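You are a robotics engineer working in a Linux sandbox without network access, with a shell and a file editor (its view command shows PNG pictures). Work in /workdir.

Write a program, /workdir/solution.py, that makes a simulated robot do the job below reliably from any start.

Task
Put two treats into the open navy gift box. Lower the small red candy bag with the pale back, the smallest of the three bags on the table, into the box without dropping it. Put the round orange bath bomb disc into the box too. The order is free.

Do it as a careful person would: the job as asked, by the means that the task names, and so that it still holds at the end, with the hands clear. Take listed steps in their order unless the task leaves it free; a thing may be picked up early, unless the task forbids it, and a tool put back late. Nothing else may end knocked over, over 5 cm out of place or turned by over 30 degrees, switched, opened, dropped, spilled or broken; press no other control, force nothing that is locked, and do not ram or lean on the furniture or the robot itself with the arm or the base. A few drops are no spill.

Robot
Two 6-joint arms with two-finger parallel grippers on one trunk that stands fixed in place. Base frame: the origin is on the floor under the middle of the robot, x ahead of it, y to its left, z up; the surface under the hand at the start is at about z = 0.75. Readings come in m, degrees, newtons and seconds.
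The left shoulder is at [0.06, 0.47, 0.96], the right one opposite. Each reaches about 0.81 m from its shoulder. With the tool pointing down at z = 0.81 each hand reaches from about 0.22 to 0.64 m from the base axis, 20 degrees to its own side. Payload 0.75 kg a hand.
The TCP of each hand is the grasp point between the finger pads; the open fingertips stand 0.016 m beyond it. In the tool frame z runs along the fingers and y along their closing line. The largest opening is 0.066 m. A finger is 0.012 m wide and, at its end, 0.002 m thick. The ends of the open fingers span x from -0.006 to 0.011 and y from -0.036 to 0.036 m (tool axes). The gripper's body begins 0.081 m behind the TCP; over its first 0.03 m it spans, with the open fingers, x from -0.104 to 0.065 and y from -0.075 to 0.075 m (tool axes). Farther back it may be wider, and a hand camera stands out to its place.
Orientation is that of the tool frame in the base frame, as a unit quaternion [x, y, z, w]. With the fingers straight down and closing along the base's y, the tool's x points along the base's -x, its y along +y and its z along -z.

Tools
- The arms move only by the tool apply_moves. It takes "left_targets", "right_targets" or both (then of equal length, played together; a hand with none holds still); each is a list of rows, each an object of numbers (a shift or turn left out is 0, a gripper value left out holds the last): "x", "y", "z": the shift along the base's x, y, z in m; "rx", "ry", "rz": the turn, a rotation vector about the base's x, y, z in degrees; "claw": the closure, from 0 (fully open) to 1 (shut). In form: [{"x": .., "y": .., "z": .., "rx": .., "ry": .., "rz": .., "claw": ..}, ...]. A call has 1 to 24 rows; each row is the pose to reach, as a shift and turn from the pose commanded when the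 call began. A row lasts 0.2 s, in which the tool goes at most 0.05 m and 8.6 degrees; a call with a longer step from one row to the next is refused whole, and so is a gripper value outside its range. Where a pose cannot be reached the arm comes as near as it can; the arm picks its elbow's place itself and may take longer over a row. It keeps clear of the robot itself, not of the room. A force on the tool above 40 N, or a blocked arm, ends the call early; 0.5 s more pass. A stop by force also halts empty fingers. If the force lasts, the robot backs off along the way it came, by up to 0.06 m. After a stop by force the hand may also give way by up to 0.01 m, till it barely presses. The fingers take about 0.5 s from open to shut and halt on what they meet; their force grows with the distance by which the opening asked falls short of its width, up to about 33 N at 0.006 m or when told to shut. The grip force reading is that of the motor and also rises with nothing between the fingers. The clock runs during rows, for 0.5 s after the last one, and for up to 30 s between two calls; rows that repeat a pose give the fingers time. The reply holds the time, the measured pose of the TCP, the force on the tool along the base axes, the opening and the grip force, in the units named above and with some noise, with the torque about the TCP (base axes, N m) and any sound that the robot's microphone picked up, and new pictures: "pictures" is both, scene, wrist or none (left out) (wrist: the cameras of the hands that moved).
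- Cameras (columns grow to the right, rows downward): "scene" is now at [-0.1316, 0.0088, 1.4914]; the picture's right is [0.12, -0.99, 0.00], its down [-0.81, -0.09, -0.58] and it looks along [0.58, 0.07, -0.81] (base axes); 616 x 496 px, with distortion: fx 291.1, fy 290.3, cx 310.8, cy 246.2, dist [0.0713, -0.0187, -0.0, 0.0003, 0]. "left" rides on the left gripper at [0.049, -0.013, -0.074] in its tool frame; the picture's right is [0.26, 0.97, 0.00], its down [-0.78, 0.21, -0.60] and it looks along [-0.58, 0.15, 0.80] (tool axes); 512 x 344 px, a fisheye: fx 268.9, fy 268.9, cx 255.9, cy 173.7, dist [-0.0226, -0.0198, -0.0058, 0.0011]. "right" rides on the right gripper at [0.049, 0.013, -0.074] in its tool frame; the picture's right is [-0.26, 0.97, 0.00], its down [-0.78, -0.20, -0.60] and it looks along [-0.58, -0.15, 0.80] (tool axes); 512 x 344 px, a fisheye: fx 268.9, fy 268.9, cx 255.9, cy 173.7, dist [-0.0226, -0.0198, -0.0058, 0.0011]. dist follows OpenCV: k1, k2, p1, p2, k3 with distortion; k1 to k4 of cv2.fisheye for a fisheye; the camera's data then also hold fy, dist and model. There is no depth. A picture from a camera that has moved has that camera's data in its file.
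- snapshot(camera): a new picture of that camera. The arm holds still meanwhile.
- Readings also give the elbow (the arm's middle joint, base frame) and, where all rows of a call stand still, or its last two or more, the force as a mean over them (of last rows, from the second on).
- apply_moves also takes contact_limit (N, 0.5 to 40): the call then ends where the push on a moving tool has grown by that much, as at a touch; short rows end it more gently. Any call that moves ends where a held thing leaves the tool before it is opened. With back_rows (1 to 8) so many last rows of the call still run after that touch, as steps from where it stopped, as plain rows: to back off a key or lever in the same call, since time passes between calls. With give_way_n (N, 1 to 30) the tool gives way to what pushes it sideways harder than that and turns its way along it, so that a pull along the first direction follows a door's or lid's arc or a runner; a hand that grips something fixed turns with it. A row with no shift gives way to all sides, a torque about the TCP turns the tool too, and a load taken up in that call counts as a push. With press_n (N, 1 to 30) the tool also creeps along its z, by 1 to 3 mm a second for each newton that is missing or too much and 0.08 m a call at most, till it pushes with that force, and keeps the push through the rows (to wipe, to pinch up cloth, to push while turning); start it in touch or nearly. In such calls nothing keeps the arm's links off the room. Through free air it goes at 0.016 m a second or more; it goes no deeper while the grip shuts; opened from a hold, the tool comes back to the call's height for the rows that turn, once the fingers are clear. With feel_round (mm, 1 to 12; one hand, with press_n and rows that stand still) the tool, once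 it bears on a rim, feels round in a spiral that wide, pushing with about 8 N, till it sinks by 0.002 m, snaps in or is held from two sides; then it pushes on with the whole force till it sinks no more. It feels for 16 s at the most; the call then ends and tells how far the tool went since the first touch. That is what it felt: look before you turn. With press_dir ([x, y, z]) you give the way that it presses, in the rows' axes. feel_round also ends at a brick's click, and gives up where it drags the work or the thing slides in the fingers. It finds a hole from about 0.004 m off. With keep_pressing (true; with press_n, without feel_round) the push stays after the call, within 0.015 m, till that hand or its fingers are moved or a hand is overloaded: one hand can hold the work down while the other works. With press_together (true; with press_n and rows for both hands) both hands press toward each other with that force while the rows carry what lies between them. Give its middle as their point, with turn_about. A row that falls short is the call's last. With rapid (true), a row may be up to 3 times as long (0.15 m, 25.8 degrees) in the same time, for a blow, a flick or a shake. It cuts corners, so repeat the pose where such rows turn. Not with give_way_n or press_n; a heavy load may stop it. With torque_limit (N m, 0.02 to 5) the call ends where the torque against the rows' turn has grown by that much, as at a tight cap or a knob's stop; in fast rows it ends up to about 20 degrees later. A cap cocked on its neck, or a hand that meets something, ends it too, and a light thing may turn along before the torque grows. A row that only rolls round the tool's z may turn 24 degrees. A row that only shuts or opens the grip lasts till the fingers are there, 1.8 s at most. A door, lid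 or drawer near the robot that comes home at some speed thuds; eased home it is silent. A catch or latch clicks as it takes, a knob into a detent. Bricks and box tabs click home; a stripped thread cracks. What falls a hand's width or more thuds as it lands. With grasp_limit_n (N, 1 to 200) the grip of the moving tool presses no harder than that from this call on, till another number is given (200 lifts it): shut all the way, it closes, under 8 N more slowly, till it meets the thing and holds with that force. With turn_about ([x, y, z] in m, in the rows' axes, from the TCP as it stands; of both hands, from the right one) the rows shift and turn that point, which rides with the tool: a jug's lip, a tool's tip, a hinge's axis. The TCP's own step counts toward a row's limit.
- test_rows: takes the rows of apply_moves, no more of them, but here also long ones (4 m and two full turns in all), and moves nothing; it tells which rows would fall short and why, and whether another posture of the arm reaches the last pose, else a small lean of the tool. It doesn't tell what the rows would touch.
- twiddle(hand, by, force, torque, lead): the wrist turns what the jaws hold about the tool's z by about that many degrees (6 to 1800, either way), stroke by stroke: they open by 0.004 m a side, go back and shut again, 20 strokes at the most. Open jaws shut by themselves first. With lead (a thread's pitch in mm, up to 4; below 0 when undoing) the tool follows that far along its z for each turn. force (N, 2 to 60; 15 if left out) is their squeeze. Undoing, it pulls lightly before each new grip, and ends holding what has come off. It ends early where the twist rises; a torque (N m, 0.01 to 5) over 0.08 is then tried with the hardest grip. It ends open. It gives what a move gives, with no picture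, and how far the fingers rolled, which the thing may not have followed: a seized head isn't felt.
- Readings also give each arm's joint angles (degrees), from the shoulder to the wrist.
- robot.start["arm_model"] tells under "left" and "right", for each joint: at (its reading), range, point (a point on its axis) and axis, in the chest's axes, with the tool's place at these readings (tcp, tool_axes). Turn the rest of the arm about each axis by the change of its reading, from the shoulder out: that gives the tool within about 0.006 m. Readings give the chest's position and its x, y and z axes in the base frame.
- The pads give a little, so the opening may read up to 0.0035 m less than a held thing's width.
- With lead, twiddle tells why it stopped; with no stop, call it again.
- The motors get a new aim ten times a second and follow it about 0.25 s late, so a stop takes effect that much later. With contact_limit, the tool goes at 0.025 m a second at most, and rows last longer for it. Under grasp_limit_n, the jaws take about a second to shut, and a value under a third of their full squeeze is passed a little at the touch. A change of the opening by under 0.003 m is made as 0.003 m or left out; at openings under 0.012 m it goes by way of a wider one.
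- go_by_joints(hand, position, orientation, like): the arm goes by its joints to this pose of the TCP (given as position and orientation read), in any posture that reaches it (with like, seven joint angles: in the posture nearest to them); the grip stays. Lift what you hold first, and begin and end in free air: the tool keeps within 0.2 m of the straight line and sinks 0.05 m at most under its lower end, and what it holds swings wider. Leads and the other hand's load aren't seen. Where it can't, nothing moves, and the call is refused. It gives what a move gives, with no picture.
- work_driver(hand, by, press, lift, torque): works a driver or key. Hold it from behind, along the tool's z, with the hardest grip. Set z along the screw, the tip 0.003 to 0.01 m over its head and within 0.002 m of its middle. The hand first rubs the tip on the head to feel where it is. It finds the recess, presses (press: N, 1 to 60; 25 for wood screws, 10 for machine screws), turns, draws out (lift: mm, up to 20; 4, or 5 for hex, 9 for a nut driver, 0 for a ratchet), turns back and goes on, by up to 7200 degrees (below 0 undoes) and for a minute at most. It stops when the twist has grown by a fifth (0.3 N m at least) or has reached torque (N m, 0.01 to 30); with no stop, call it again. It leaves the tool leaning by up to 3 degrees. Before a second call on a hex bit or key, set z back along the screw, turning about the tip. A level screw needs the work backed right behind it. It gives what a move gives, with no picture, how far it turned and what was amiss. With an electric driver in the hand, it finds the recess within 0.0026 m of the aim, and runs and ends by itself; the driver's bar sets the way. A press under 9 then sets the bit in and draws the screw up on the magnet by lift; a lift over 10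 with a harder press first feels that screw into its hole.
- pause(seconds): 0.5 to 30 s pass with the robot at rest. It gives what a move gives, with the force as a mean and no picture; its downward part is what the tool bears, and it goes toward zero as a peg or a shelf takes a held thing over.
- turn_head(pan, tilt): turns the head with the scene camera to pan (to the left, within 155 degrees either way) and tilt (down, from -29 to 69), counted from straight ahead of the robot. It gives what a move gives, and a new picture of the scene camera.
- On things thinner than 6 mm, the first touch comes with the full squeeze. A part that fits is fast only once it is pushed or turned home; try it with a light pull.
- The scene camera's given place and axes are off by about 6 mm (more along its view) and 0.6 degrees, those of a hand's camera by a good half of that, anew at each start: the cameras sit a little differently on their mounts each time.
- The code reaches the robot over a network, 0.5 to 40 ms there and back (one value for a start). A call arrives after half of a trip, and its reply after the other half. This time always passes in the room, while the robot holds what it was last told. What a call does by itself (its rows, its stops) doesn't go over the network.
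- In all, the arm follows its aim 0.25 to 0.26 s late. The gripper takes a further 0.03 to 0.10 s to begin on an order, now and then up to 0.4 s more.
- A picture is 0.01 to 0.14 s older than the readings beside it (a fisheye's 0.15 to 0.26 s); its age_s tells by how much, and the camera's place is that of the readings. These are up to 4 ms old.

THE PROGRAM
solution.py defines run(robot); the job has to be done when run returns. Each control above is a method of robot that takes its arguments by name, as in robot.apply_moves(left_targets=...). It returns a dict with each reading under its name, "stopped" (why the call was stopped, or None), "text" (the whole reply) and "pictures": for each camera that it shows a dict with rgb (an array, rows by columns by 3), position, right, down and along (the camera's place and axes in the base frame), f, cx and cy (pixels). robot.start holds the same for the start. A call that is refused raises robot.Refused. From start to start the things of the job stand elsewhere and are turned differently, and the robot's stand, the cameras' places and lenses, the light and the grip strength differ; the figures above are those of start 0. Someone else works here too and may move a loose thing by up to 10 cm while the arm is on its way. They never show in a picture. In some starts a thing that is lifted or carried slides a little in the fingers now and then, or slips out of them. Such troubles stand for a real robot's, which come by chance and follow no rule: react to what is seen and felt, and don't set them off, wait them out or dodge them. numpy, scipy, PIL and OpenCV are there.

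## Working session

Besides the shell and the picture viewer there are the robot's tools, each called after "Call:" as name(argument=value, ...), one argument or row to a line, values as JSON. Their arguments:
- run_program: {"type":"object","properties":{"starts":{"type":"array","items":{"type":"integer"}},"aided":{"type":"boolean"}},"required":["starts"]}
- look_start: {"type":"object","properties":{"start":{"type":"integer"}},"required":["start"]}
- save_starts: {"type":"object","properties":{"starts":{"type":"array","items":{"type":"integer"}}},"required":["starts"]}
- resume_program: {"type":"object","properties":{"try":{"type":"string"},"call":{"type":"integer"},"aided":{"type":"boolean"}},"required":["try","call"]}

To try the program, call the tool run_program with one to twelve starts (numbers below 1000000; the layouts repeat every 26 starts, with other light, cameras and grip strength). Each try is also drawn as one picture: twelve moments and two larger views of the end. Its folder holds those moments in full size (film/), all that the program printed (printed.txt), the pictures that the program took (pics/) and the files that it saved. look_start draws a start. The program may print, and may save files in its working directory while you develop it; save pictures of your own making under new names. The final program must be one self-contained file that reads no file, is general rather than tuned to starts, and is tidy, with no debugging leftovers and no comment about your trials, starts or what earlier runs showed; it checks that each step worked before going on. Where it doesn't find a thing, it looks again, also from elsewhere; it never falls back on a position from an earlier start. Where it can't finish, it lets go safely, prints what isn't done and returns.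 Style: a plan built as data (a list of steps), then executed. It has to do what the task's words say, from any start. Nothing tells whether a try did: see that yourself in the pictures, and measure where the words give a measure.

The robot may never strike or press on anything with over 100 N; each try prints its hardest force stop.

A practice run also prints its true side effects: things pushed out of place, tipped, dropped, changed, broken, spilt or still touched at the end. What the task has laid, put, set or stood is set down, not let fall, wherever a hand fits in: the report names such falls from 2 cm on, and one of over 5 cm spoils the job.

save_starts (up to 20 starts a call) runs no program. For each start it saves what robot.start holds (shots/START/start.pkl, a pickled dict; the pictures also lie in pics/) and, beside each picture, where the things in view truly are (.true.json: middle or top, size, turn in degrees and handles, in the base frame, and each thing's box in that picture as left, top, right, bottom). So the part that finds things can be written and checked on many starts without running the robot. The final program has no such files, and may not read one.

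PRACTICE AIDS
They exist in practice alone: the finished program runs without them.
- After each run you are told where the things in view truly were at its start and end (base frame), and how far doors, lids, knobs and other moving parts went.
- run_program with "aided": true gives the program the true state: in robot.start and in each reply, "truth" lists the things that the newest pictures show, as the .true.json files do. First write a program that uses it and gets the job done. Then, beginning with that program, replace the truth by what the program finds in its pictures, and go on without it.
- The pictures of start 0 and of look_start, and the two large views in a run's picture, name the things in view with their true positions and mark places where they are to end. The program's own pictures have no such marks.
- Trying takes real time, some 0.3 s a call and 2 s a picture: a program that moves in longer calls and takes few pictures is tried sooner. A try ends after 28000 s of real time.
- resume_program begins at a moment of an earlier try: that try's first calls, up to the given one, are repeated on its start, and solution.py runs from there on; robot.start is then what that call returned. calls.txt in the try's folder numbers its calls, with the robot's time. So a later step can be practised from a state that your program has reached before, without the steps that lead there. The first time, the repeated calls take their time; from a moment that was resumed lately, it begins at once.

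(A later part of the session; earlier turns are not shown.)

```bash
cd /workdir && cat dev/src/c_plan.py dev/src/d_arms.py
```

```text
# ---------------------------------------------------------------- choosing poses
# Costs count roughly in millimetres: of fall, of missing clearance and of overreach.

RELAY_COST = 22
PASSING_GAP = 0.018
CRUISING_LEVEL = 0.96
LEANS = np.arange(-65, 66, 5.0)
NO_LOAD = np.empty((0, 3))


def straight(hand, start, goal, step):
    count = 1 + int(max(np.linalg.norm(place(goal) - place(start)) / step,
                        np.abs(joints_at(hand, goal) - joints_at(hand, start)).max() / 6))
    return within_reach(hand, between(start, goal, np.arange(1, count + 1) / count))


def way_over(hand, start, goal, load):
    """Poses that lead up, over everything on the table and down to the goal, and whether the load stays level.

    The load is given as points in the tool frame."""
    points = np.vstack([gripper_points(hand, WIDEST), load])

    def raised(poses):
        return within_reach(hand, shift(z=excess(CRUISING_LEVEL - carry(poses, points)[..., 2].min(-1))) @ poses)

    top, far_top = raised(start), raised(goal)
    up, down = straight(hand, start, top, 0.025), straight(hand, far_top, goal, 0.02)
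    first, last = joints_at(hand, top), joints_at(hand, far_top)
    count = 2 + int(max(np.abs(last - first) / [3, 4, 6, 7, 7, 7]))
    change = far_top @ inverse(top)
    twist = np.degrees(np.arctan2(change[1, 0] - change[0, 1], change[0, 0] + change[1, 1]))
    for angle in (twist, twist - 360 * np.sign(twist)):
        shares = np.linspace(0, 1, max(count, int(abs(angle) / 6)))
        level = turn(z=shares * angle) @ between(top, turn(z=-angle) @ far_top, shares)
        level[:, :3, 3] = place(between(top, far_top, shares))
        way = np.concatenate([up, raised(level), down])
        angles = joints_at(hand, way)
        if np.abs(np.diff(angles, axis=0)).max() < 40 and np.all((JOINT_LOW - 10 < angles) & (angles < JOINT_HIGH + 10)):
            return way, True
    return np.concatenate([up, raised(tool_at(hand, np.linspace(first, last, count))), down]), False


def strain(hand, tool):
    angles = joints_at(hand, tool)
    reach = 1000 * np.linalg.norm(wrist(hand, tool), axis=-1)
    return (2 * excess(np.maximum(JOINT_LOW - angles, angles - JOINT_HIGH)).sum(-1)
            + 0.25 * excess(reach - 570) + 4 * excess(reach - 1000 * LONGEST_REACH))


def gaps(thing, pose, points):
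    """Distances from carried points to a thing. Room above the box's rim counts double."""
    x, y, z = np.moveaxis(carry((inverse(thing.pose) @ pose).astype("f4"), points.astype("f4")), -1, 0)
    half_x, half_y, top = thing.shape.body.max(0).tolist()
    beside = np.maximum(np.abs(x) - half_x, np.abs(y) - half_y)
    if thing.shape is BOX:
        return np.sqrt((beside + BOX_WALL / 2) ** 2 + 4 * excess(z - top) ** 2) - BOX_WALL / 2
    return np.maximum(beside, z - top)


def crowding(distances):
    """The cost of coming this near; distances are by candidate, pose and point."""
    nearest = 1000 * distances.min((1, 2))
    return (0.35 * excess(25 - nearest) + 2 * excess(10 - nearest) + 8 * excess(6 - nearest)
            + 300 * excess(0.006 - distances).sum((1, 2)))


def grip_pose(shape, lean, flip=0, tip=0):
    """The tool in the frame of the thing that it grips."""
    return turn(z=flip) @ turn(x=tip) @ turn(y=lean) @ DOWN @ shift(z=-shape.depth)


def standoff(shape):
    return shape.outline[:, 2].max() + 0.036 - shape.depth


@dataclass
class Grasp:
    lean: float
    flip: float
    tip: float
    opening: float
    cost: float

    def pose(self, shape):
        return grip_pose(shape, self.lean, self.flip, self.tip)


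def grasps(scene, hand, treat, leans, later=None):
    """For each lean, the best way to come at the treat, near to a later pose of the tool if one is given."""
    shape, best = treat.shape, {}
    lean, flip, tip = (a.ravel() for a in np.meshgrid(leans, [0, 180], [0, -8, 8, -16, 16, -24, 24]))
    way = (treat.pose @ grip_pose(shape, lean, flip, tip))[:, None] @ shift(z=np.linspace(0, -standoff(shape), 3))
    base = strain(hand, way).max(1) + 0.5 * np.abs(tip) + 0.12 * np.abs(lean) + 100 * (np.abs(lean) > shape.most_lean)
    if later is not None:
        base += 0.03 * np.abs(joints_at(hand, way[:, 0]) - joints_at(hand, later)).sum(-1)
    for narrowed in (0, 0.3, 0.55):
        opening = WIDEST - narrowed * (WIDEST - shape.thickness)
        costs = base + 12 * narrowed + scene.crowding(way, gripper_points(hand, opening), but=treat)
        for row in zip(lean, flip, tip, [opening] * len(costs), costs):
            if row[0] not in best or row[-1] < best[row[0]].cost:
                best[row[0]] = Grasp(*row)
    return [best[key] for key in leans]


def let_go_opening(shape):
    return min(WIDEST, shape.thickness + 0.013)


def way_in(shape, outward, yaw, tilt_x, tilt_y, u, v, fall, swing, back, shares):
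    """Poses of a treat in the box's frame, from where it is let go (share 0) to above the rim (share 1).

    On the way up it leans by swing and comes nearer to the shoulder by back."""
    shares = np.asarray(shares, float)
    cos, sin = np.cos(np.radians(outward)), np.sin(np.radians(outward))
    yaw, tilt_x, tilt_y, u, v, fall, swing, back = (
        np.asarray(a)[..., None] for a in (yaw, tilt_x, tilt_y, u, v, fall, swing, back))
    attitude = turn(shares * swing * sin, -shares * swing * cos) @ turn(tilt_x, tilt_y) @ turn(z=yaw)
    foot = 0 if shape.most_tilt > 45 else shape.height
    attitude = attitude @ shift(z=foot)
    lowest = carry(attitude, shape.body)[..., 2].min(-1)
    level = (1 - shares) * (BOX_WALL + fall) + shares * (BOX_HEIGHT + PASSING_GAP)
    return shift(u - shares * back * cos, v - shares * back * sin, level - lowest) @ attitude


@dataclass
class Insertion:
    hand: str
    lean: float
    yaw: float
    outward: float
    settings: np.ndarray
    cost: float

    def poses(self, shape, shares):
        return way_in(shape, self.outward, *self.settings, shares)


def insertions(scene, hand, shape, grasp_costs=None, grip=None, like=None):
    """Good ways into the box, the best first: for a given grip, or each with its best lean by the grasp costs."""
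    box, gripper = scene.box, gripper_points(hand, let_go_opening(shape))
    treat = scene.treats.get(shape.name)
    outward = bearing(hand, place(box.pose)) - heading(box.pose)
    shares = np.array([0, 0.07, 0.15, 0.25, 0.36, 0.5, 0.65, 0.82, 1])

    lying = [place(inverse(box.pose) @ other.pose)[1] for other in scene.others(treat) if scene.holds(other)]

    def band_gap(across):
        """The least room that is left across the box, to the long walls and to what lies inside."""
        low, high = across.min(1), across.max(1)
        return np.min([BOX_HALF[1] + low, BOX_HALF[1] - high]
                      + [np.maximum(low - middle, middle - high) - 0.015 for middle in lying], 0)

    def cost(lean, *settings):
        _, tilt_x, tilt_y, _, _, fall, swing, back = settings
        inside = way_in(shape, outward, *settings, shares)
        way = box.pose @ inside
        tools = way @ (grip_pose(shape, lean)[:, None] if grip is None else grip)
        total = 1000 * (fall + 2 * excess(fall - 0.014)) + strain(hand, tools[:, ::4]).max(1)
        total += scene.crowding(tools, gripper, but=treat) + crowding(gaps(box, way, shape.body) - shape.sway)
        total += sum(0.6 * crowding(gaps(other, way, shape.body)) for other in scene.others(treat))
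        total += 2000 * excess(np.abs(carry(inside[:, 0], shape.body)[..., :2]) - BOX_HALF).max((1, 2))
        total += (3 * np.hypot(tilt_x, tilt_y) + 6 * np.abs(swing)) / max(shape.most_tilt, 15) + 30 * np.abs(back)
        if shape is BAG:
            total += 400 * excess(0.03 - band_gap(carry(inside[:, 0], shape.body)[..., 1]))
        else:
            across = carry(inside[:, 0], shape.body)[..., 1]
            total += 300 * excess(0.012 - np.maximum(across.min(1), -across.max(1)))
        return total if grasp_costs is None else total + np.interp(lean, LEANS, grasp_costs)

    lean, tilt = shape.most_lean * (grip is None), shape.most_tilt
    yaws, spread, along, fall, back = ((0, 180), 35, 0.02, 0, 0.03) if shape is BAG else ((0, 90, 180, 270), 60, 0.06, 0.06, 0.08)
    found = []
    for yaw in yaws if like is None else [like.yaw]:
        best, best_cost = search(cost, [-lean, yaw - spread, -tilt, -tilt, -along, -0.055, 0, -5, -0.01],
                                 [lean, yaw + spread, tilt, tilt, along, 0.055, fall, 22, back],
                                 seeds=800, rounds=100, start=None if like is None else np.r_[0, like.settings])
        found.append(Insertion(hand, 5 * round(best[0] / 5), yaw, outward, best[1:], best_cost))
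    return sorted(found, key=lambda way: way.cost)


def lookout(view, hand, box, near, load=NO_LOAD):
    """A pose close to the given one from which the hand's camera, as it sees in this view, shows the box's rim best."""
    ends = carry(box.pose, MOUTH.outline)
    rim = np.linspace(ends, np.roll(ends, -1, 0), 12, axis=1)
    outward = rim.mean(1) - ends.mean(0)
    outward /= np.linalg.norm(outward, axis=1, keepdims=True)
    telling = outward[:, :2] ** 2 * (outward[:, :1] < 0.7)
    points = np.vstack([gripper_points(hand, WIDEST)[::4], load])
    clear = cv2.erode(view.shown, np.ones((25, 25), "u1"), borderValue=0)

    def poses(x, y, z, tilt):
        return shift(x, y, z) @ near @ turn(y=tilt)

    def cost(*change):
        tools = poses(*change)
        seen = sample(clear, view.project(carry(view.tool @ inverse(tools), rim.reshape(-1, 3))))
        known = np.sqrt(seen.reshape(len(tools), 4, -1).mean(-1) @ telling).sum(-1)
        return (strain(hand, tools) - 60 * known + 150 * distance(near, tools) + 0.2 * np.abs(change[-1])
                + 3000 * excess(CRUISING_LEVEL - carry(tools, points)[..., 2].min(-1)))

    return poses(*search(cost, [-0.12, -0.12, 0, -30], [0.12, 0.12, 0.18, 30])[0])


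def resting_spot(scene, treat, giver, grip, way_on):
    """A free place on the table where one hand can set the treat down and a hand can take it up."""
    shape = treat.shape
    backs = shift(z=np.array([0, -standoff(shape)]))
    grippers = {hand: gripper_points(hand, WIDEST) for hand in SIDE}

    def effort(hand, tools):
        way = tools[:, None] @ backs
        return strain(hand, way).max(1) + scene.crowding(way, grippers[hand], but=treat)

    def cost(x, y, yaw):
        pose = resting(shape, x, y, yaw)
        taking = np.minimum(*(effort(way_on.hand, pose @ grip_pose(shape, way_on.lean, flip)) for flip in (0, 180)))
        room = 1000 * scene.room(carry(pose, shape.body)).min(1)
        return effort(giver, pose @ grip) + taking + 0.1 * excess(90 - room) + 2 * excess(25 - room)

    best, best_cost = search(cost, [0.2, -0.3, -180], [0.6, 0.3, 180])
    return resting(shape, *best), best_cost


@dataclass
class Route:
    """One hand's part: take the treat and either put it in, or set it down for the way that follows."""
    hand: str
    grasp: Grasp
    way: Insertion
    direct: bool
    cost: float


def best_route(scene, treat, may_set_down):
    shape, routes, easiest = treat.shape, [], {}
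    for hand in SIDE:
        options = grasps(scene, hand, treat, LEANS)
        easiest[hand] = min(options, key=lambda grasp: grasp.cost)
        if easiest[hand].cost > 150:
            continue
        for way in insertions(scene, hand, shape, [grasp.cost for grasp in options]):
            grip = grip_pose(shape, way.lean)
            entry = scene.box.pose @ way.poses(shape, [1])[0] @ grip
            grasp, = grasps(scene, hand, treat, [way.lean], later=entry)
            _, level = way_over(hand, treat.pose @ grasp.pose(shape), entry, carry(inverse(grip), shape.body))
            routes.append(Route(hand, grasp, way, True, way.cost + (0 if level else 60 * (shape is BAG))))
    if not routes:
        raise Trouble(f"no hand reaches the {shape.name}")
    giver = min(SIDE, key=lambda hand: easiest[hand].cost)
    grasp = easiest[giver]
    if may_set_down and min(route.cost for route in routes) > RELAY_COST + grasp.cost + 5:
        for taker in SIDE:
            way = insertions(scene, taker, shape, 0.12 * np.abs(LEANS))[0]
            _, spot_cost = resting_spot(scene, treat, giver, grip_pose(shape, grasp.lean), way)
            routes.append(Route(giver, grasp, way, False, RELAY_COST + grasp.cost + spot_cost + way.cost))
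    return min(routes, key=lambda route: route.cost)


# ---------------------------------------------------------------- moving

FRICTION_LAG = np.array([0.25, 1.0, 0.55, 0.25, 0.25, 0.25])


class Arms:
    """Moves the arms, leading each joint by the angle that its friction holds it back."""

    def __init__(self, robot):
        self.robot = robot
        self.readings = dict(robot.start)
        self.lag = {hand: np.zeros(6) for hand in SIDE}
        self.trail = {hand: [] for hand in SIDE}

    def note(self, reply):
        self.readings.update(reply)
        return reply

    def tool(self, hand):
        pose = shift(*self.readings[hand + "_position"])
        pose[:3, :3] = Rotation.from_quat(self.readings[hand + "_orientation"]).as_matrix()
        return pose

    def opening(self, hand):
        return self.readings[hand + "_grip_width"]

    def lift_force(self, hand):
        return self.readings[hand + "_contact_force"][2]

    def send(self, hand, rows, **options):
        reply = self.note(self.robot.apply_moves(**{hand + "_targets": rows}, **options))
        if reply["stopped"]:
            raise Trouble(f"the {hand} arm stopped: {reply['stopped']}")

    def follow(self, hand, poses):
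        """Runs through poses that lie close together."""
        waiting = list(joints_at(hand, np.array(poses)))
        while waiting:
            first = aim = joints_at(hand, self.tool(hand))
            lag, rows = self.lag[hand], []
            origin = last = tool_at(hand, first + lag)
            while waiting and len(rows) < 19:
                lag, aim = np.clip(lag + 3 * (waiting[0] - aim), -FRICTION_LAG, FRICTION_LAG), waiting.pop(0)
                pose = tool_at(hand, aim + lag)
                count = 1 + int(max(distance(last, pose) / 0.048,
                                    np.linalg.norm(turn_between(last, pose)) / 8.3))
                for row in between(last, pose, np.arange(1, count + 1) / count):
                    numbers = np.r_[place(row) - place(origin), turn_between(origin, row)]
                    rows.append(dict(zip(("x", "y", "z", "rx", "ry", "rz"), numbers.tolist())))
                last = pose
            self.lag[hand] = lag
            self.send(hand, rows)
            reached = joints_at(hand, self.tool(hand))
            slack = np.where(np.abs(reached - first) > 0.25, np.sign(reached - first) * FRICTION_LAG,
                             np.clip(lag + aim - reached, -FRICTION_LAG, FRICTION_LAG))
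            self.lag[hand] = np.where(np.abs(lag) < FRICTION_LAG, slack, lag)

    def line(self, hand, goal, step=0.02):
        self.follow(hand, straight(hand, self.tool(hand), goal, step))

    def advance(self, hand, goal):
        """A short move into a narrow place, which retreat can take back."""
        self.trail[hand].append(self.tool(hand))
        self.line(hand, goal, 0.012)

    def retreat(self, hand):
        while self.trail[hand]:
            self.line(hand, self.trail[hand].pop(), 0.012)

    def travel(self, hand, goal, load=NO_LOAD):
        self.follow(hand, way_over(hand, self.tool(hand), goal, load)[0])

    def park(self, hand):
        """Takes the hand out of the scene camera's view of the table."""
        goal = shift(0.28, 0.5 * SIDE[hand], 1.1) @ DOWN
        if distance(self.tool(hand), goal) > 0.04:
            self.travel(hand, goal)

    def open(self, hand, opening=WIDEST):
        if abs(self.opening(hand) - opening) > 0.003:
            self.send(hand, [{"claw": float(1 - opening / WIDEST)}])

    def shut(self, hand, force):
        self.send(hand, [{"claw": 1.0}], grasp_limit_n=force)


class Eyes:
    """Takes pictures and masks the robot out of them."""
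    HEAD_POSES = [(0, 40), (-25, 30), (25, 50)]

    def __init__(self, robot, arms):
        self.robot, self.arms = robot, arms

    def gripper(self, hand, margin):
        return [carry(self.arms.tool(hand), widened(part, margin)) for part in gripper_parts(hand, self.arms.opening(hand))]

    def arm(self, hand):
        elbow = np.array(self.arms.readings[hand + "_elbow"])
        return self.gripper(hand, 0.008) + [limb(shoulder(hand), elbow, 0.05),
                                            limb(elbow, shoulder(hand) + wrist(hand, self.arms.tool(hand)), 0.05)]

    def scene(self, head=None):
        if head is None:
            reply = self.robot.snapshot(camera="scene")
        else:
            reply = self.arms.note(self.robot.turn_head(pan=head[0], tilt=head[1]))
        return View(reply["pictures"]["scene"], self.arm("left") + self.arm("right"))

    def hand(self, hand):
        return View(self.robot.snapshot(camera=hand)["pictures"][hand], self.gripper(hand, 0.0005)[:3], self.arms.tool(hand))

    def elsewhere(self):
        """Further views of the table: with the head turned, then from each hand."""
        views = [self.scene(head) for head in self.HEAD_POSES[1:]]
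        self.scene(self.HEAD_POSES[0])
        yield from views
        for hand, side in SIDE.items():
            views = []
            for x, y, yaw in ((0.34, 0.3, 0), (0.4, 0.2, -45), (0.34, 0.05, -20)):
                self.arms.travel(hand, shift(x, y * side, 1.1) @ turn(z=yaw * side) @ DOWN)
                views.append(self.hand(hand))
            self.arms.park(hand)
            yield from views
```

```bash
cd /workdir && cat dev/src/e_job.py dev/src/z_spy.py
```

```text
# ---------------------------------------------------------------- the job

SHAPES = {DISC.name: (DISC, FLAT_DISC), BAG.name: (BAG,)}
GRIP_FORCE = {DISC.name: 20, BAG.name: 28}
SURE_MERIT, LEAST_MERIT = 0.68, 0.5
MOST_SETBACKS = 6
OBSTACLE_FORCE = 15


@dataclass
class Load:
    """A treat in a hand; the grip is the tool in the treat's frame."""
    hand: str
    treat: Thing
    grip: np.ndarray
    way: Insertion
    failed_entries: int = 0

    def points(self):
        return carry(inverse(self.grip), self.treat.shape.body)


class Job:
    def __init__(self, robot):
        self.robot, self.arms = robot, Arms(robot)
        self.eyes = Eyes(robot, self.arms)
        self.scene = self.load = self.current = None
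        self.box_seen = None            # the box's pose as the scene camera last saw it
        self.delivered = {}             # treats known to be in the box, with their poses in its frame
        self.lost = set()               # treats that left the hand for an unknown place
        self.doubted = []               # things that a closer look did not bear out
        self.setbacks, self.set_downs = Counter(), Counter()

    # ------------------------------------------------------------ planning

    def next_plan(self):
        """The steps that bring the next treat on, each an action and its arguments. Empty when nothing is left to try."""
        if self.load:
            given_up = self.load.failed_entries > 1 or self.setbacks[self.current] >= MOST_SETBACKS
            return self.set_down_steps() if given_up else self.put_in_steps()
        self.survey()
        for name in SHAPES:
            if name in self.delivered or name not in self.scene.treats or self.setbacks[name] >= MOST_SETBACKS:
                continue
            self.current, treat = name, self.scene.treats[name]
            route = best_route(self.scene, treat, may_set_down=self.set_downs[name] == 0)
            take = [(self.approach, route.hand, treat, route.grasp),
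                    (self.grip, route.hand, treat, route.grasp, route.way),
                    (self.lift,)]
            return take + (self.put_in_steps() if route.direct else self.set_down_steps())
        return []

    def put_in_steps(self):
        return [(self.line_up,), (self.lower_into_box,), (self.let_go,), (self.check_delivery,)]

    def set_down_steps(self):
        return [(self.lower_onto_table,), (self.let_go,)]

    # ------------------------------------------------------------ looking

    def find(self, shapes, view, known=()):
        """The thing on the table that looks most like one of the shapes, from more views if this one is not clear."""
        best_merit, best = LEAST_MERIT, None
        for source in chain([view], self.eyes.elsewhere()):
            source = source.without(*(thing.hull() for thing in known))
            for fit, thing in (pair for shape in shapes for pair in candidates(source, shape)):
                fit -= 0.25 * sum(old.shape is thing.shape and distance(old.pose, thing.pose) < 0.025 for old in self.doubted)
                if fit > best_merit:
                    best_merit, best = fit, thing
            if best_merit > SURE_MERIT:
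                break
        return best

    def survey(self):
        """With the hands out of the way, finds the box and each treat, on the table or in the box."""
        for hand in SIDE:
            self.arms.park(hand)
        view = self.eyes.scene(Eyes.HEAD_POSES[0])
        box = self.find([BOX], view) if self.box_seen is None else Thing(BOX, self.refind_box(view))
        if box is None:
            raise Trouble("the gift box is not to be seen")
        self.box_seen = box.pose
        treats = {name: Thing(thing.shape, box.pose @ thing.pose) for name, thing in self.delivered.items()}
        self.scene = Scene(view, box, treats)
        for name in reversed(SHAPES):
            if name in self.lost:
                self.look_into_box(name, view)
            if name not in self.delivered and self.setbacks[name] < MOST_SETBACKS:
                treat = self.find(SHAPES[name], view, [box, *treats.values()])
                if treat is None:
                    self.setbacks[name] += MOST_SETBACKS // 2
                else:
                    treats[name] = treat
        self.scene = Scene(view, box, treats)

    def refind_box(self, view):
        """The box's pose in a scene picture, near to where it was."""
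        if self.load and self.load.treat.shape is BAG:
            view = view.without(carry(self.arms.tool(self.load.hand) @ inverse(self.load.grip), 1.15 * BAG.outline))
        spot, yaw = place(self.box_seen), [heading(self.box_seen)]
        fit, box = max((fit_resting(view, BOX, spot, reach, yaw) for reach in (0.015, 0.13)), key=lambda pair: pair[0])
        return box.pose if fit > merit(view, BOX, self.box_seen[None])[0] + 0.08 else self.box_seen

    def box_has_moved(self, view):
        pose = self.refind_box(view)
        if distance(self.box_seen, pose) < 0.006 and abs(heading(inverse(self.box_seen) @ pose)) < 4:
            return False
        self.box_seen = pose
        self.scene.move_box(pose)
        return True

    def disc_in_box(self, view):
        """The disc, if this hand's picture shows it on the box's floor."""
        box = self.scene.box
        view = copy.copy(view)
        mouth = np.zeros_like(view.shown)
        fill(mouth, view.project(carry(box.pose, MOUTH.outline)), 1)
        view.shown, view.edges = view.shown * mouth, {}
        fits = [fit_resting(view, shape, place(box.pose), 0.07) for shape in SHAPES[DISC.name]]
        fit, disc = max(fits, key=lambda pair: pair[0])
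        return disc if fit > LEAST_MERIT else None

    def bag_in_box(self, view):
        """Whether the scene picture shows the bag standing out of the box's mouth."""
        return view.cover("solid", MOUTH, self.box_seen[None], (0.15, 0.35, 0.55, 0.75))[0] > 0.2

    def note_delivery(self, treat):
        name = treat.shape.name
        self.scene.treats[name] = treat
        self.delivered[name] = Thing(treat.shape, inverse(self.scene.box.pose) @ treat.pose)
        self.lost.discard(name)

    def look_into_box(self, name, view):
        """Finds out whether a lost treat is in the box."""
        box = self.scene.box
        if name == BAG.name:
            treat = Thing(BAG, box.pose @ shift(z=BAG.height)) if self.bag_in_box(view) else None
        else:
            hand = "left" if place(box.pose)[1] > 0 else "right"
            above = shift(*place(box.pose)[:2], 1.02) @ turn(z=bearing(hand, place(box.pose))) @ turn(y=-10) @ DOWN
            self.arms.travel(hand, within_reach(hand, above))
            treat = self.disc_in_box(self.eyes.hand(hand))
            self.arms.park(hand)
        if treat is not None:
            self.note_delivery(treat)

    # ------------------------------------------------------------ taking

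    def approach(self, hand, treat, grasp):
        """Hovers before the treat until two looks of the hand's camera agree on where it is."""
        shape, surveyed = treat.shape, Thing(treat.shape, treat.pose)
        ready = grasp.pose(shape) @ shift(z=-standoff(shape))
        self.arms.open(hand, grasp.opening)
        self.arms.travel(hand, within_reach(hand, treat.pose @ ready @ shift(z=-0.045)))
        spread = [0.014, 0.014, 0.005, 5 if shape is BAG else 10, 2.5, 2.5]
        for look in range(5):
            view = self.eyes.hand(hand)
            fit = adjust(view, treat, place(view.tool), spread)
            if fit.contrast < 0.22 or view.cover("warm", shape, fit.leaning[None])[0] < 0.12:
                self.doubted.append(surveyed)
                raise Trouble(f"the {shape.name} is not where it was seen")
            change, treat.pose = distance(treat.pose, fit.pose), fit.pose
            if look and change < (0.008 if shape is BAG else 0.004):
                return
            self.arms.line(hand, treat.pose @ ready)
            spread[:2] = 0.009, 0.009
        raise Trouble(f"the {shape.name} does not keep still")

    def grip(self, hand, treat, grasp, way):
        shape = treat.shape
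        for back in (0.02, 0.008, 0):
            self.arms.advance(hand, treat.pose @ grasp.pose(shape) @ shift(z=-back))
        self.arms.shut(hand, GRIP_FORCE[shape.name])
        if not -0.008 < self.arms.opening(hand) - shape.thickness < 0.009:
            raise Trouble(f"the fingers missed the {shape.name}")
        tool = self.arms.tool(hand)
        held = tool @ inverse(grip_pose(shape, grasp.lean))
        x, _, z = carry(inverse(held), np.array([[*place(treat.pose)[:2], TABLE + shape.height]]))[0]
        self.load = Load(hand, treat, inverse(held @ shift(x, 0, z)) @ tool, way)
        self.arms.trail[hand].clear()
        self.lost.discard(shape.name)

    def lift(self):
        hand = self.load.hand
        self.arms.line(hand, shift(z=0.02) @ self.arms.tool(hand) @ shift(z=-0.015), 0.01)
        self.check_hold()

    def holding(self):
        return self.arms.opening(self.load.hand) > 0.3 * self.load.treat.shape.thickness

    def check_hold(self):
        if not self.holding():
            raise Trouble(f"the {self.current} slipped out of the fingers")

    def carry_to(self, goal):
        self.arms.travel(self.load.hand, goal, self.load.points())
        self.check_hold()

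    # ------------------------------------------------------------ placing

    def held(self):
        return Thing(self.load.treat.shape, self.arms.tool(self.load.hand) @ inverse(self.load.grip))

    def measure_grip(self, view):
        """Corrects the grip by how the held treat shows: the disc in the hand's picture, the bag in the scene's."""
        tool = self.arms.tool(self.load.hand)
        if self.load.treat.shape is BAG:
            walls = carry(self.box_seen, BOX.outline)
            front = np.argsort(walls[:4, 0])[:2]
            fit = adjust(view.without(walls[np.r_[front, front + 4]]), self.held(), place(tool),
                         [0.013, 0.013, 0.006, 4, 3, 10], ((3.0, 6.0), (0.8, 2.0)))
        else:
            fit = adjust(view, self.held(), place(tool), [0.005, 0.0015, 0.005, 1, 1, 0.1])
        if fit.contrast > 0.12:
            self.load.grip = inverse(fit.leaning) @ tool

    def measure_box(self, view, spread):
        """Corrects the box's place by the hand's picture, so that it agrees with the hand's own readings."""
        fit = adjust(view.without(self.held().hull()), self.scene.box, place(view.tool), [spread, spread, 0.003, 2, 2.5, 2.5])
        if fit.contrast > 0.1:
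            self.scene.move_box(moved(fit.pose, [0, 0, TABLE - place(fit.pose)[2]]))

    def on_way(self, share):
        """The tool's pose on the way into the box: 1 is above the rim, 0 where the treat is let go."""
        return self.scene.box.pose @ self.load.way.poses(self.load.treat.shape, [share])[0] @ self.load.grip

    def renew_way(self):
        load = self.load
        load.way = insertions(self.scene, load.hand, load.treat.shape, grip=load.grip, like=load.way)[0]

    def line_up(self):
        """Brings the treat over the box, and corrects until the pictures show it where the way in begins."""
        load, hand = self.load, self.load.hand
        planned_cost, arrived = load.way.cost, False
        self.renew_way()
        for _ in range(12):
            if not arrived:
                if load.way.cost > planned_cost + 60 and self.set_downs[self.current] < 2:
                    load.failed_entries = 2
                    raise Trouble(f"this grip on the {self.current} no longer suits the box")
                self.carry_to(self.lookout())
            view = self.eyes.scene()
            if self.box_has_moved(view):
                self.renew_way()
                arrived = False
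                continue
            if load.treat.shape is BAG:
                self.measure_grip(view)
            else:
                view = self.eyes.hand(hand)
                self.measure_grip(view)
                self.measure_box(view, 0.004 if arrived else 0.013)
            goal, tool = self.on_way(1), self.arms.tool(hand)
            off = np.linalg.norm(carry(goal, load.points()) - carry(tool, load.points()), axis=-1).max()
            if arrived and off < 0.012:
                return
            self.renew_way()
            self.arms.line(hand, self.on_way(1))
            self.check_hold()
            arrived = True
        raise Trouble(f"the {self.current} cannot be lined up with the box")

    def lookout(self):
        hand, entry = self.load.hand, self.on_way(1)
        if self.load.treat.shape is BAG:
            return within_reach(hand, shift(z=0.03) @ entry)
        return lookout(self.eyes.hand(hand).without(self.held().hull()), hand, self.scene.box, entry, self.load.points())

    def lower_into_box(self):
        load, hand = self.load, self.load.hand
        load.failed_entries += 1
        for share in (0.88, 0.75, 0.55, 0.35, 0.2, 0.1, 0):
            self.arms.advance(hand, self.on_way(share))
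            self.check_hold()
            if self.arms.lift_force(hand) > OBSTACLE_FORCE:
                if share > 0.2:
                    raise Trouble(f"the {self.current} met something on its way into the box")
                return
        self.arms.line(hand, shift(z=-0.004) @ self.on_way(0))

    def lower_onto_table(self):
        load, hand = self.load, self.load.hand
        spot, _ = resting_spot(self.scene, load.treat, hand, load.grip, load.way)
        self.carry_to(shift(z=0.04) @ spot @ load.grip)
        if load.treat.shape is not BAG:
            self.measure_grip(self.eyes.hand(hand))
        self.arms.trail[hand] = [spot @ load.grip @ shift(z=-standoff(load.treat.shape))]
        for height in (0.02, 0.006, -0.004):
            self.arms.line(hand, shift(z=height) @ spot @ load.grip, 0.01)
        self.set_downs[self.current] += 1

    def let_go(self):
        hand, treat = self.load.hand, self.load.treat
        treat.pose, self.load = self.held().pose, None
        if self.scene.holds(treat):
            self.lost.add(self.current)
        self.arms.open(hand, 0.035 if treat.shape is BAG else let_go_opening(treat.shape))
        if not self.scene.holds(treat):
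            self.arms.open(hand)
        self.arms.retreat(hand)
        self.arms.open(hand)
        self.last_hand = hand

    def check_delivery(self):
        """Looks for the disc on the box's floor at once. What is not seen here is sought by the next survey."""
        if self.current == DISC.name:
            disc = self.disc_in_box(self.eyes.hand(self.last_hand))
            if disc is not None:
                self.note_delivery(disc)

    # ------------------------------------------------------------ trouble

    def recover(self):
        """Backs out of narrow places, keeping hold of a treat that is still in the hand."""
        self.setbacks[self.current] += 1
        self.arms.note(self.robot.pause(seconds=1))
        if self.load and not self.holding():
            self.load = None
            self.lost.add(self.current)
        for hand in SIDE:
            empty = self.load is None or self.load.hand != hand
            if empty and self.arms.opening(hand) < WIDEST - 0.003:
                self.arms.open(hand, min(WIDEST, self.arms.opening(hand) + 0.015))
            self.arms.retreat(hand)
            if empty:
                self.arms.open(hand)


def run(robot):
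    job, recovering = Job(robot), False
    for _ in range(30):
        try:
            if recovering:
                job.recover()
            recovering = False
            plan = job.next_plan()
            if not plan:
                break
            for action, *arguments in plan:
                action(*arguments)
        except (Trouble, robot.Refused) as trouble:
            print(f"Setback: {trouble}")
            recovering = True
    for name in SHAPES:
        print(f"The {name} is in the box." if name in job.delivered else f"NOT DONE: the {name} is not in the box.")


import pickle, traceback, time, functools
_run = run
class Spy:
    def __init__(s,robot):
        s.r=robot; s.start=robot.start; s.Refused=robot.Refused; s.log=[('start',robot.start)]; s.tag=''; s.T={}; s.out=open('trace.txt','w'); s.clock=0; s.eat(robot.start); s.job=None
    def eat(s,rep):
        s.clock=rep.get('clock',s.clock)
        for t in rep.get('truth',[]): s.T[t['name']]=t
    def say(s,*a): print(f'{s.clock:5.1f} #{len(s.log)-1}',*a,file=s.out,flush=True)
    def __getattr__(s,n):
        def f(**k):
            rep=getattr(s.r,n)(**k); s.log.append((s.tag,rep)); s.eat(rep)
            if rep.get('stopped'): s.say('STOP',rep['text'][:500])
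            return rep
        return f
TRUE={DISC.name:'bath bomb disc',BAG.name:'candy bag',BOX.name:'navy gift box'}
def I(v): return ' '.join(str(int(round(x))) for x in np.ravel(v))
def err(shape,pose):
    t=SPY.T.get(TRUE[shape.name])
    if t is None: return f'at {I(1000*place(pose))}'
    c=carry(pose,np.array([[0,0,{BAG.name:-.05,BOX.name:.0655}.get(shape.name,0)]]))[0]
    return f"at {I(1000*c)} err {I(1000*(c-t['centre']))} yaw {I((heading(pose)-t['yaw']+90)%180-90)} tilt {I(slope(pose))}/{t['tilt']}"
def traced(owner,name,after):
    old=getattr(owner,name) if owner else globals()[name]
    def new(*a,**k):
        tag=SPY.tag
        if owner is Job: SPY.tag=name; SPY.job=a[0]
        t=time.process_time()
        try: r=old(*a,**k)
        finally: SPY.tag=tag
        m=after(r,*a,**k)
        if m is not None: SPY.say(name,m)
        return r
    if owner: setattr(owner,name,new)
    else: globals()[name]=new
def state(J,hand):
    r=J.arms.readings; o=f"{hand[0]} {I(1000*place(J.arms.tool(hand)))} F {I(r[hand+'_contact_force'])} w {r[hand+'_grip_width']}"
    if J.load: o+=' | held '+err(J.load.treat.shape,J.held().pose)+f" foot {SPY.T.get(TRUE[J.current],{}).get('foot_top_z',[0])[0]}"
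    return o
traced(None,'candidates',lambda r,v,sh:f'{sh.name[:5]} {sh.height} '+' ; '.join(f'{m:.2f} {I(1000*place(t.pose)[:2])}' for m,t in sorted(r,key=lambda x:-x[0])[:2]))
traced(None,'adjust',lambda r,v,t,*a:f'{t.shape.name[:5]} c {r.contrast:.2f} d {I(1000*(place(r.pose)-place(t.pose)))} '+err(t.shape,r.leaning if a[1][5]!=2.5 else r.pose)+(f" warm {v.cover('warm',t.shape,r.leaning[None])[0]:.2f}" if t.shape is not BOX else ''))
traced(None,'best_route',lambda r,s,t,**k:f'{t.shape.name[:5]} {r.hand} direct {r.direct} cost {r.cost:.0f} lean {r.grasp.lean} tip {r.grasp.tip} open {r.grasp.opening:.3f} g {r.grasp.cost:.0f} way {r.way.hand} {r.way.cost:.0f}')
traced(Job,'survey',lambda r,J:' | '.join(f'{t.shape.name[:5]} '+err(t.shape,t.pose) for t in [J.scene.box,*J.scene.treats.values()]))
traced(Job,'renew_way',lambda r,J:f'cost {J.load.way.cost:.0f} {I(J.load.way.settings[:3])} / {I(1000*J.load.way.settings[3:6])} / {I(J.load.way.settings[6])} {I(1000*J.load.way.settings[7])}')
traced(Job,'box_has_moved',lambda r,J,v:err(BOX,J.box_seen) if r else None)
traced(Job,'disc_in_box',lambda r,J,v:'none' if r is None else f'{r.shape.height} {merit(v,r.shape,r.pose[None])[0]:.2f} '+err(r.shape,r.pose))
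traced(Job,'bag_in_box',lambda r,J,v:f'{r} {v.cover("solid", MOUTH, J.box_seen[None], (0.15, 0.35, 0.55, 0.75))[0]:.2f}')
for n in('approach','grip','lift','line_up','lower_into_box','lower_onto_table'): traced(Job,n,lambda r,J,*a:state(J,a[0] if a else J.load.hand))
traced(Job,'recover',lambda r,J:'load' if J.load else 'empty')
traced(Arms,'advance',lambda r,A,h,g:f"e {I(1000*(place(A.tool(h))-place(g)))} Fz {A.lift_force(h):.0f} w {A.opening(h)}" if SPY.job.load else None)
_init=Trouble.__init__
def _trouble(s,*a): _init(s,*a); SPY.say('TROUBLE',*a)
Trouble.__init__=_trouble
def run(robot):
    global SPY
    SPY=Spy(robot)
    try: _run(SPY)
    except Exception as e: print('EXC',repr(e)); SPY.say(traceback.format_exc())
    finally: pickle.dump(SPY.log,open('log.pkl','wb'))
```

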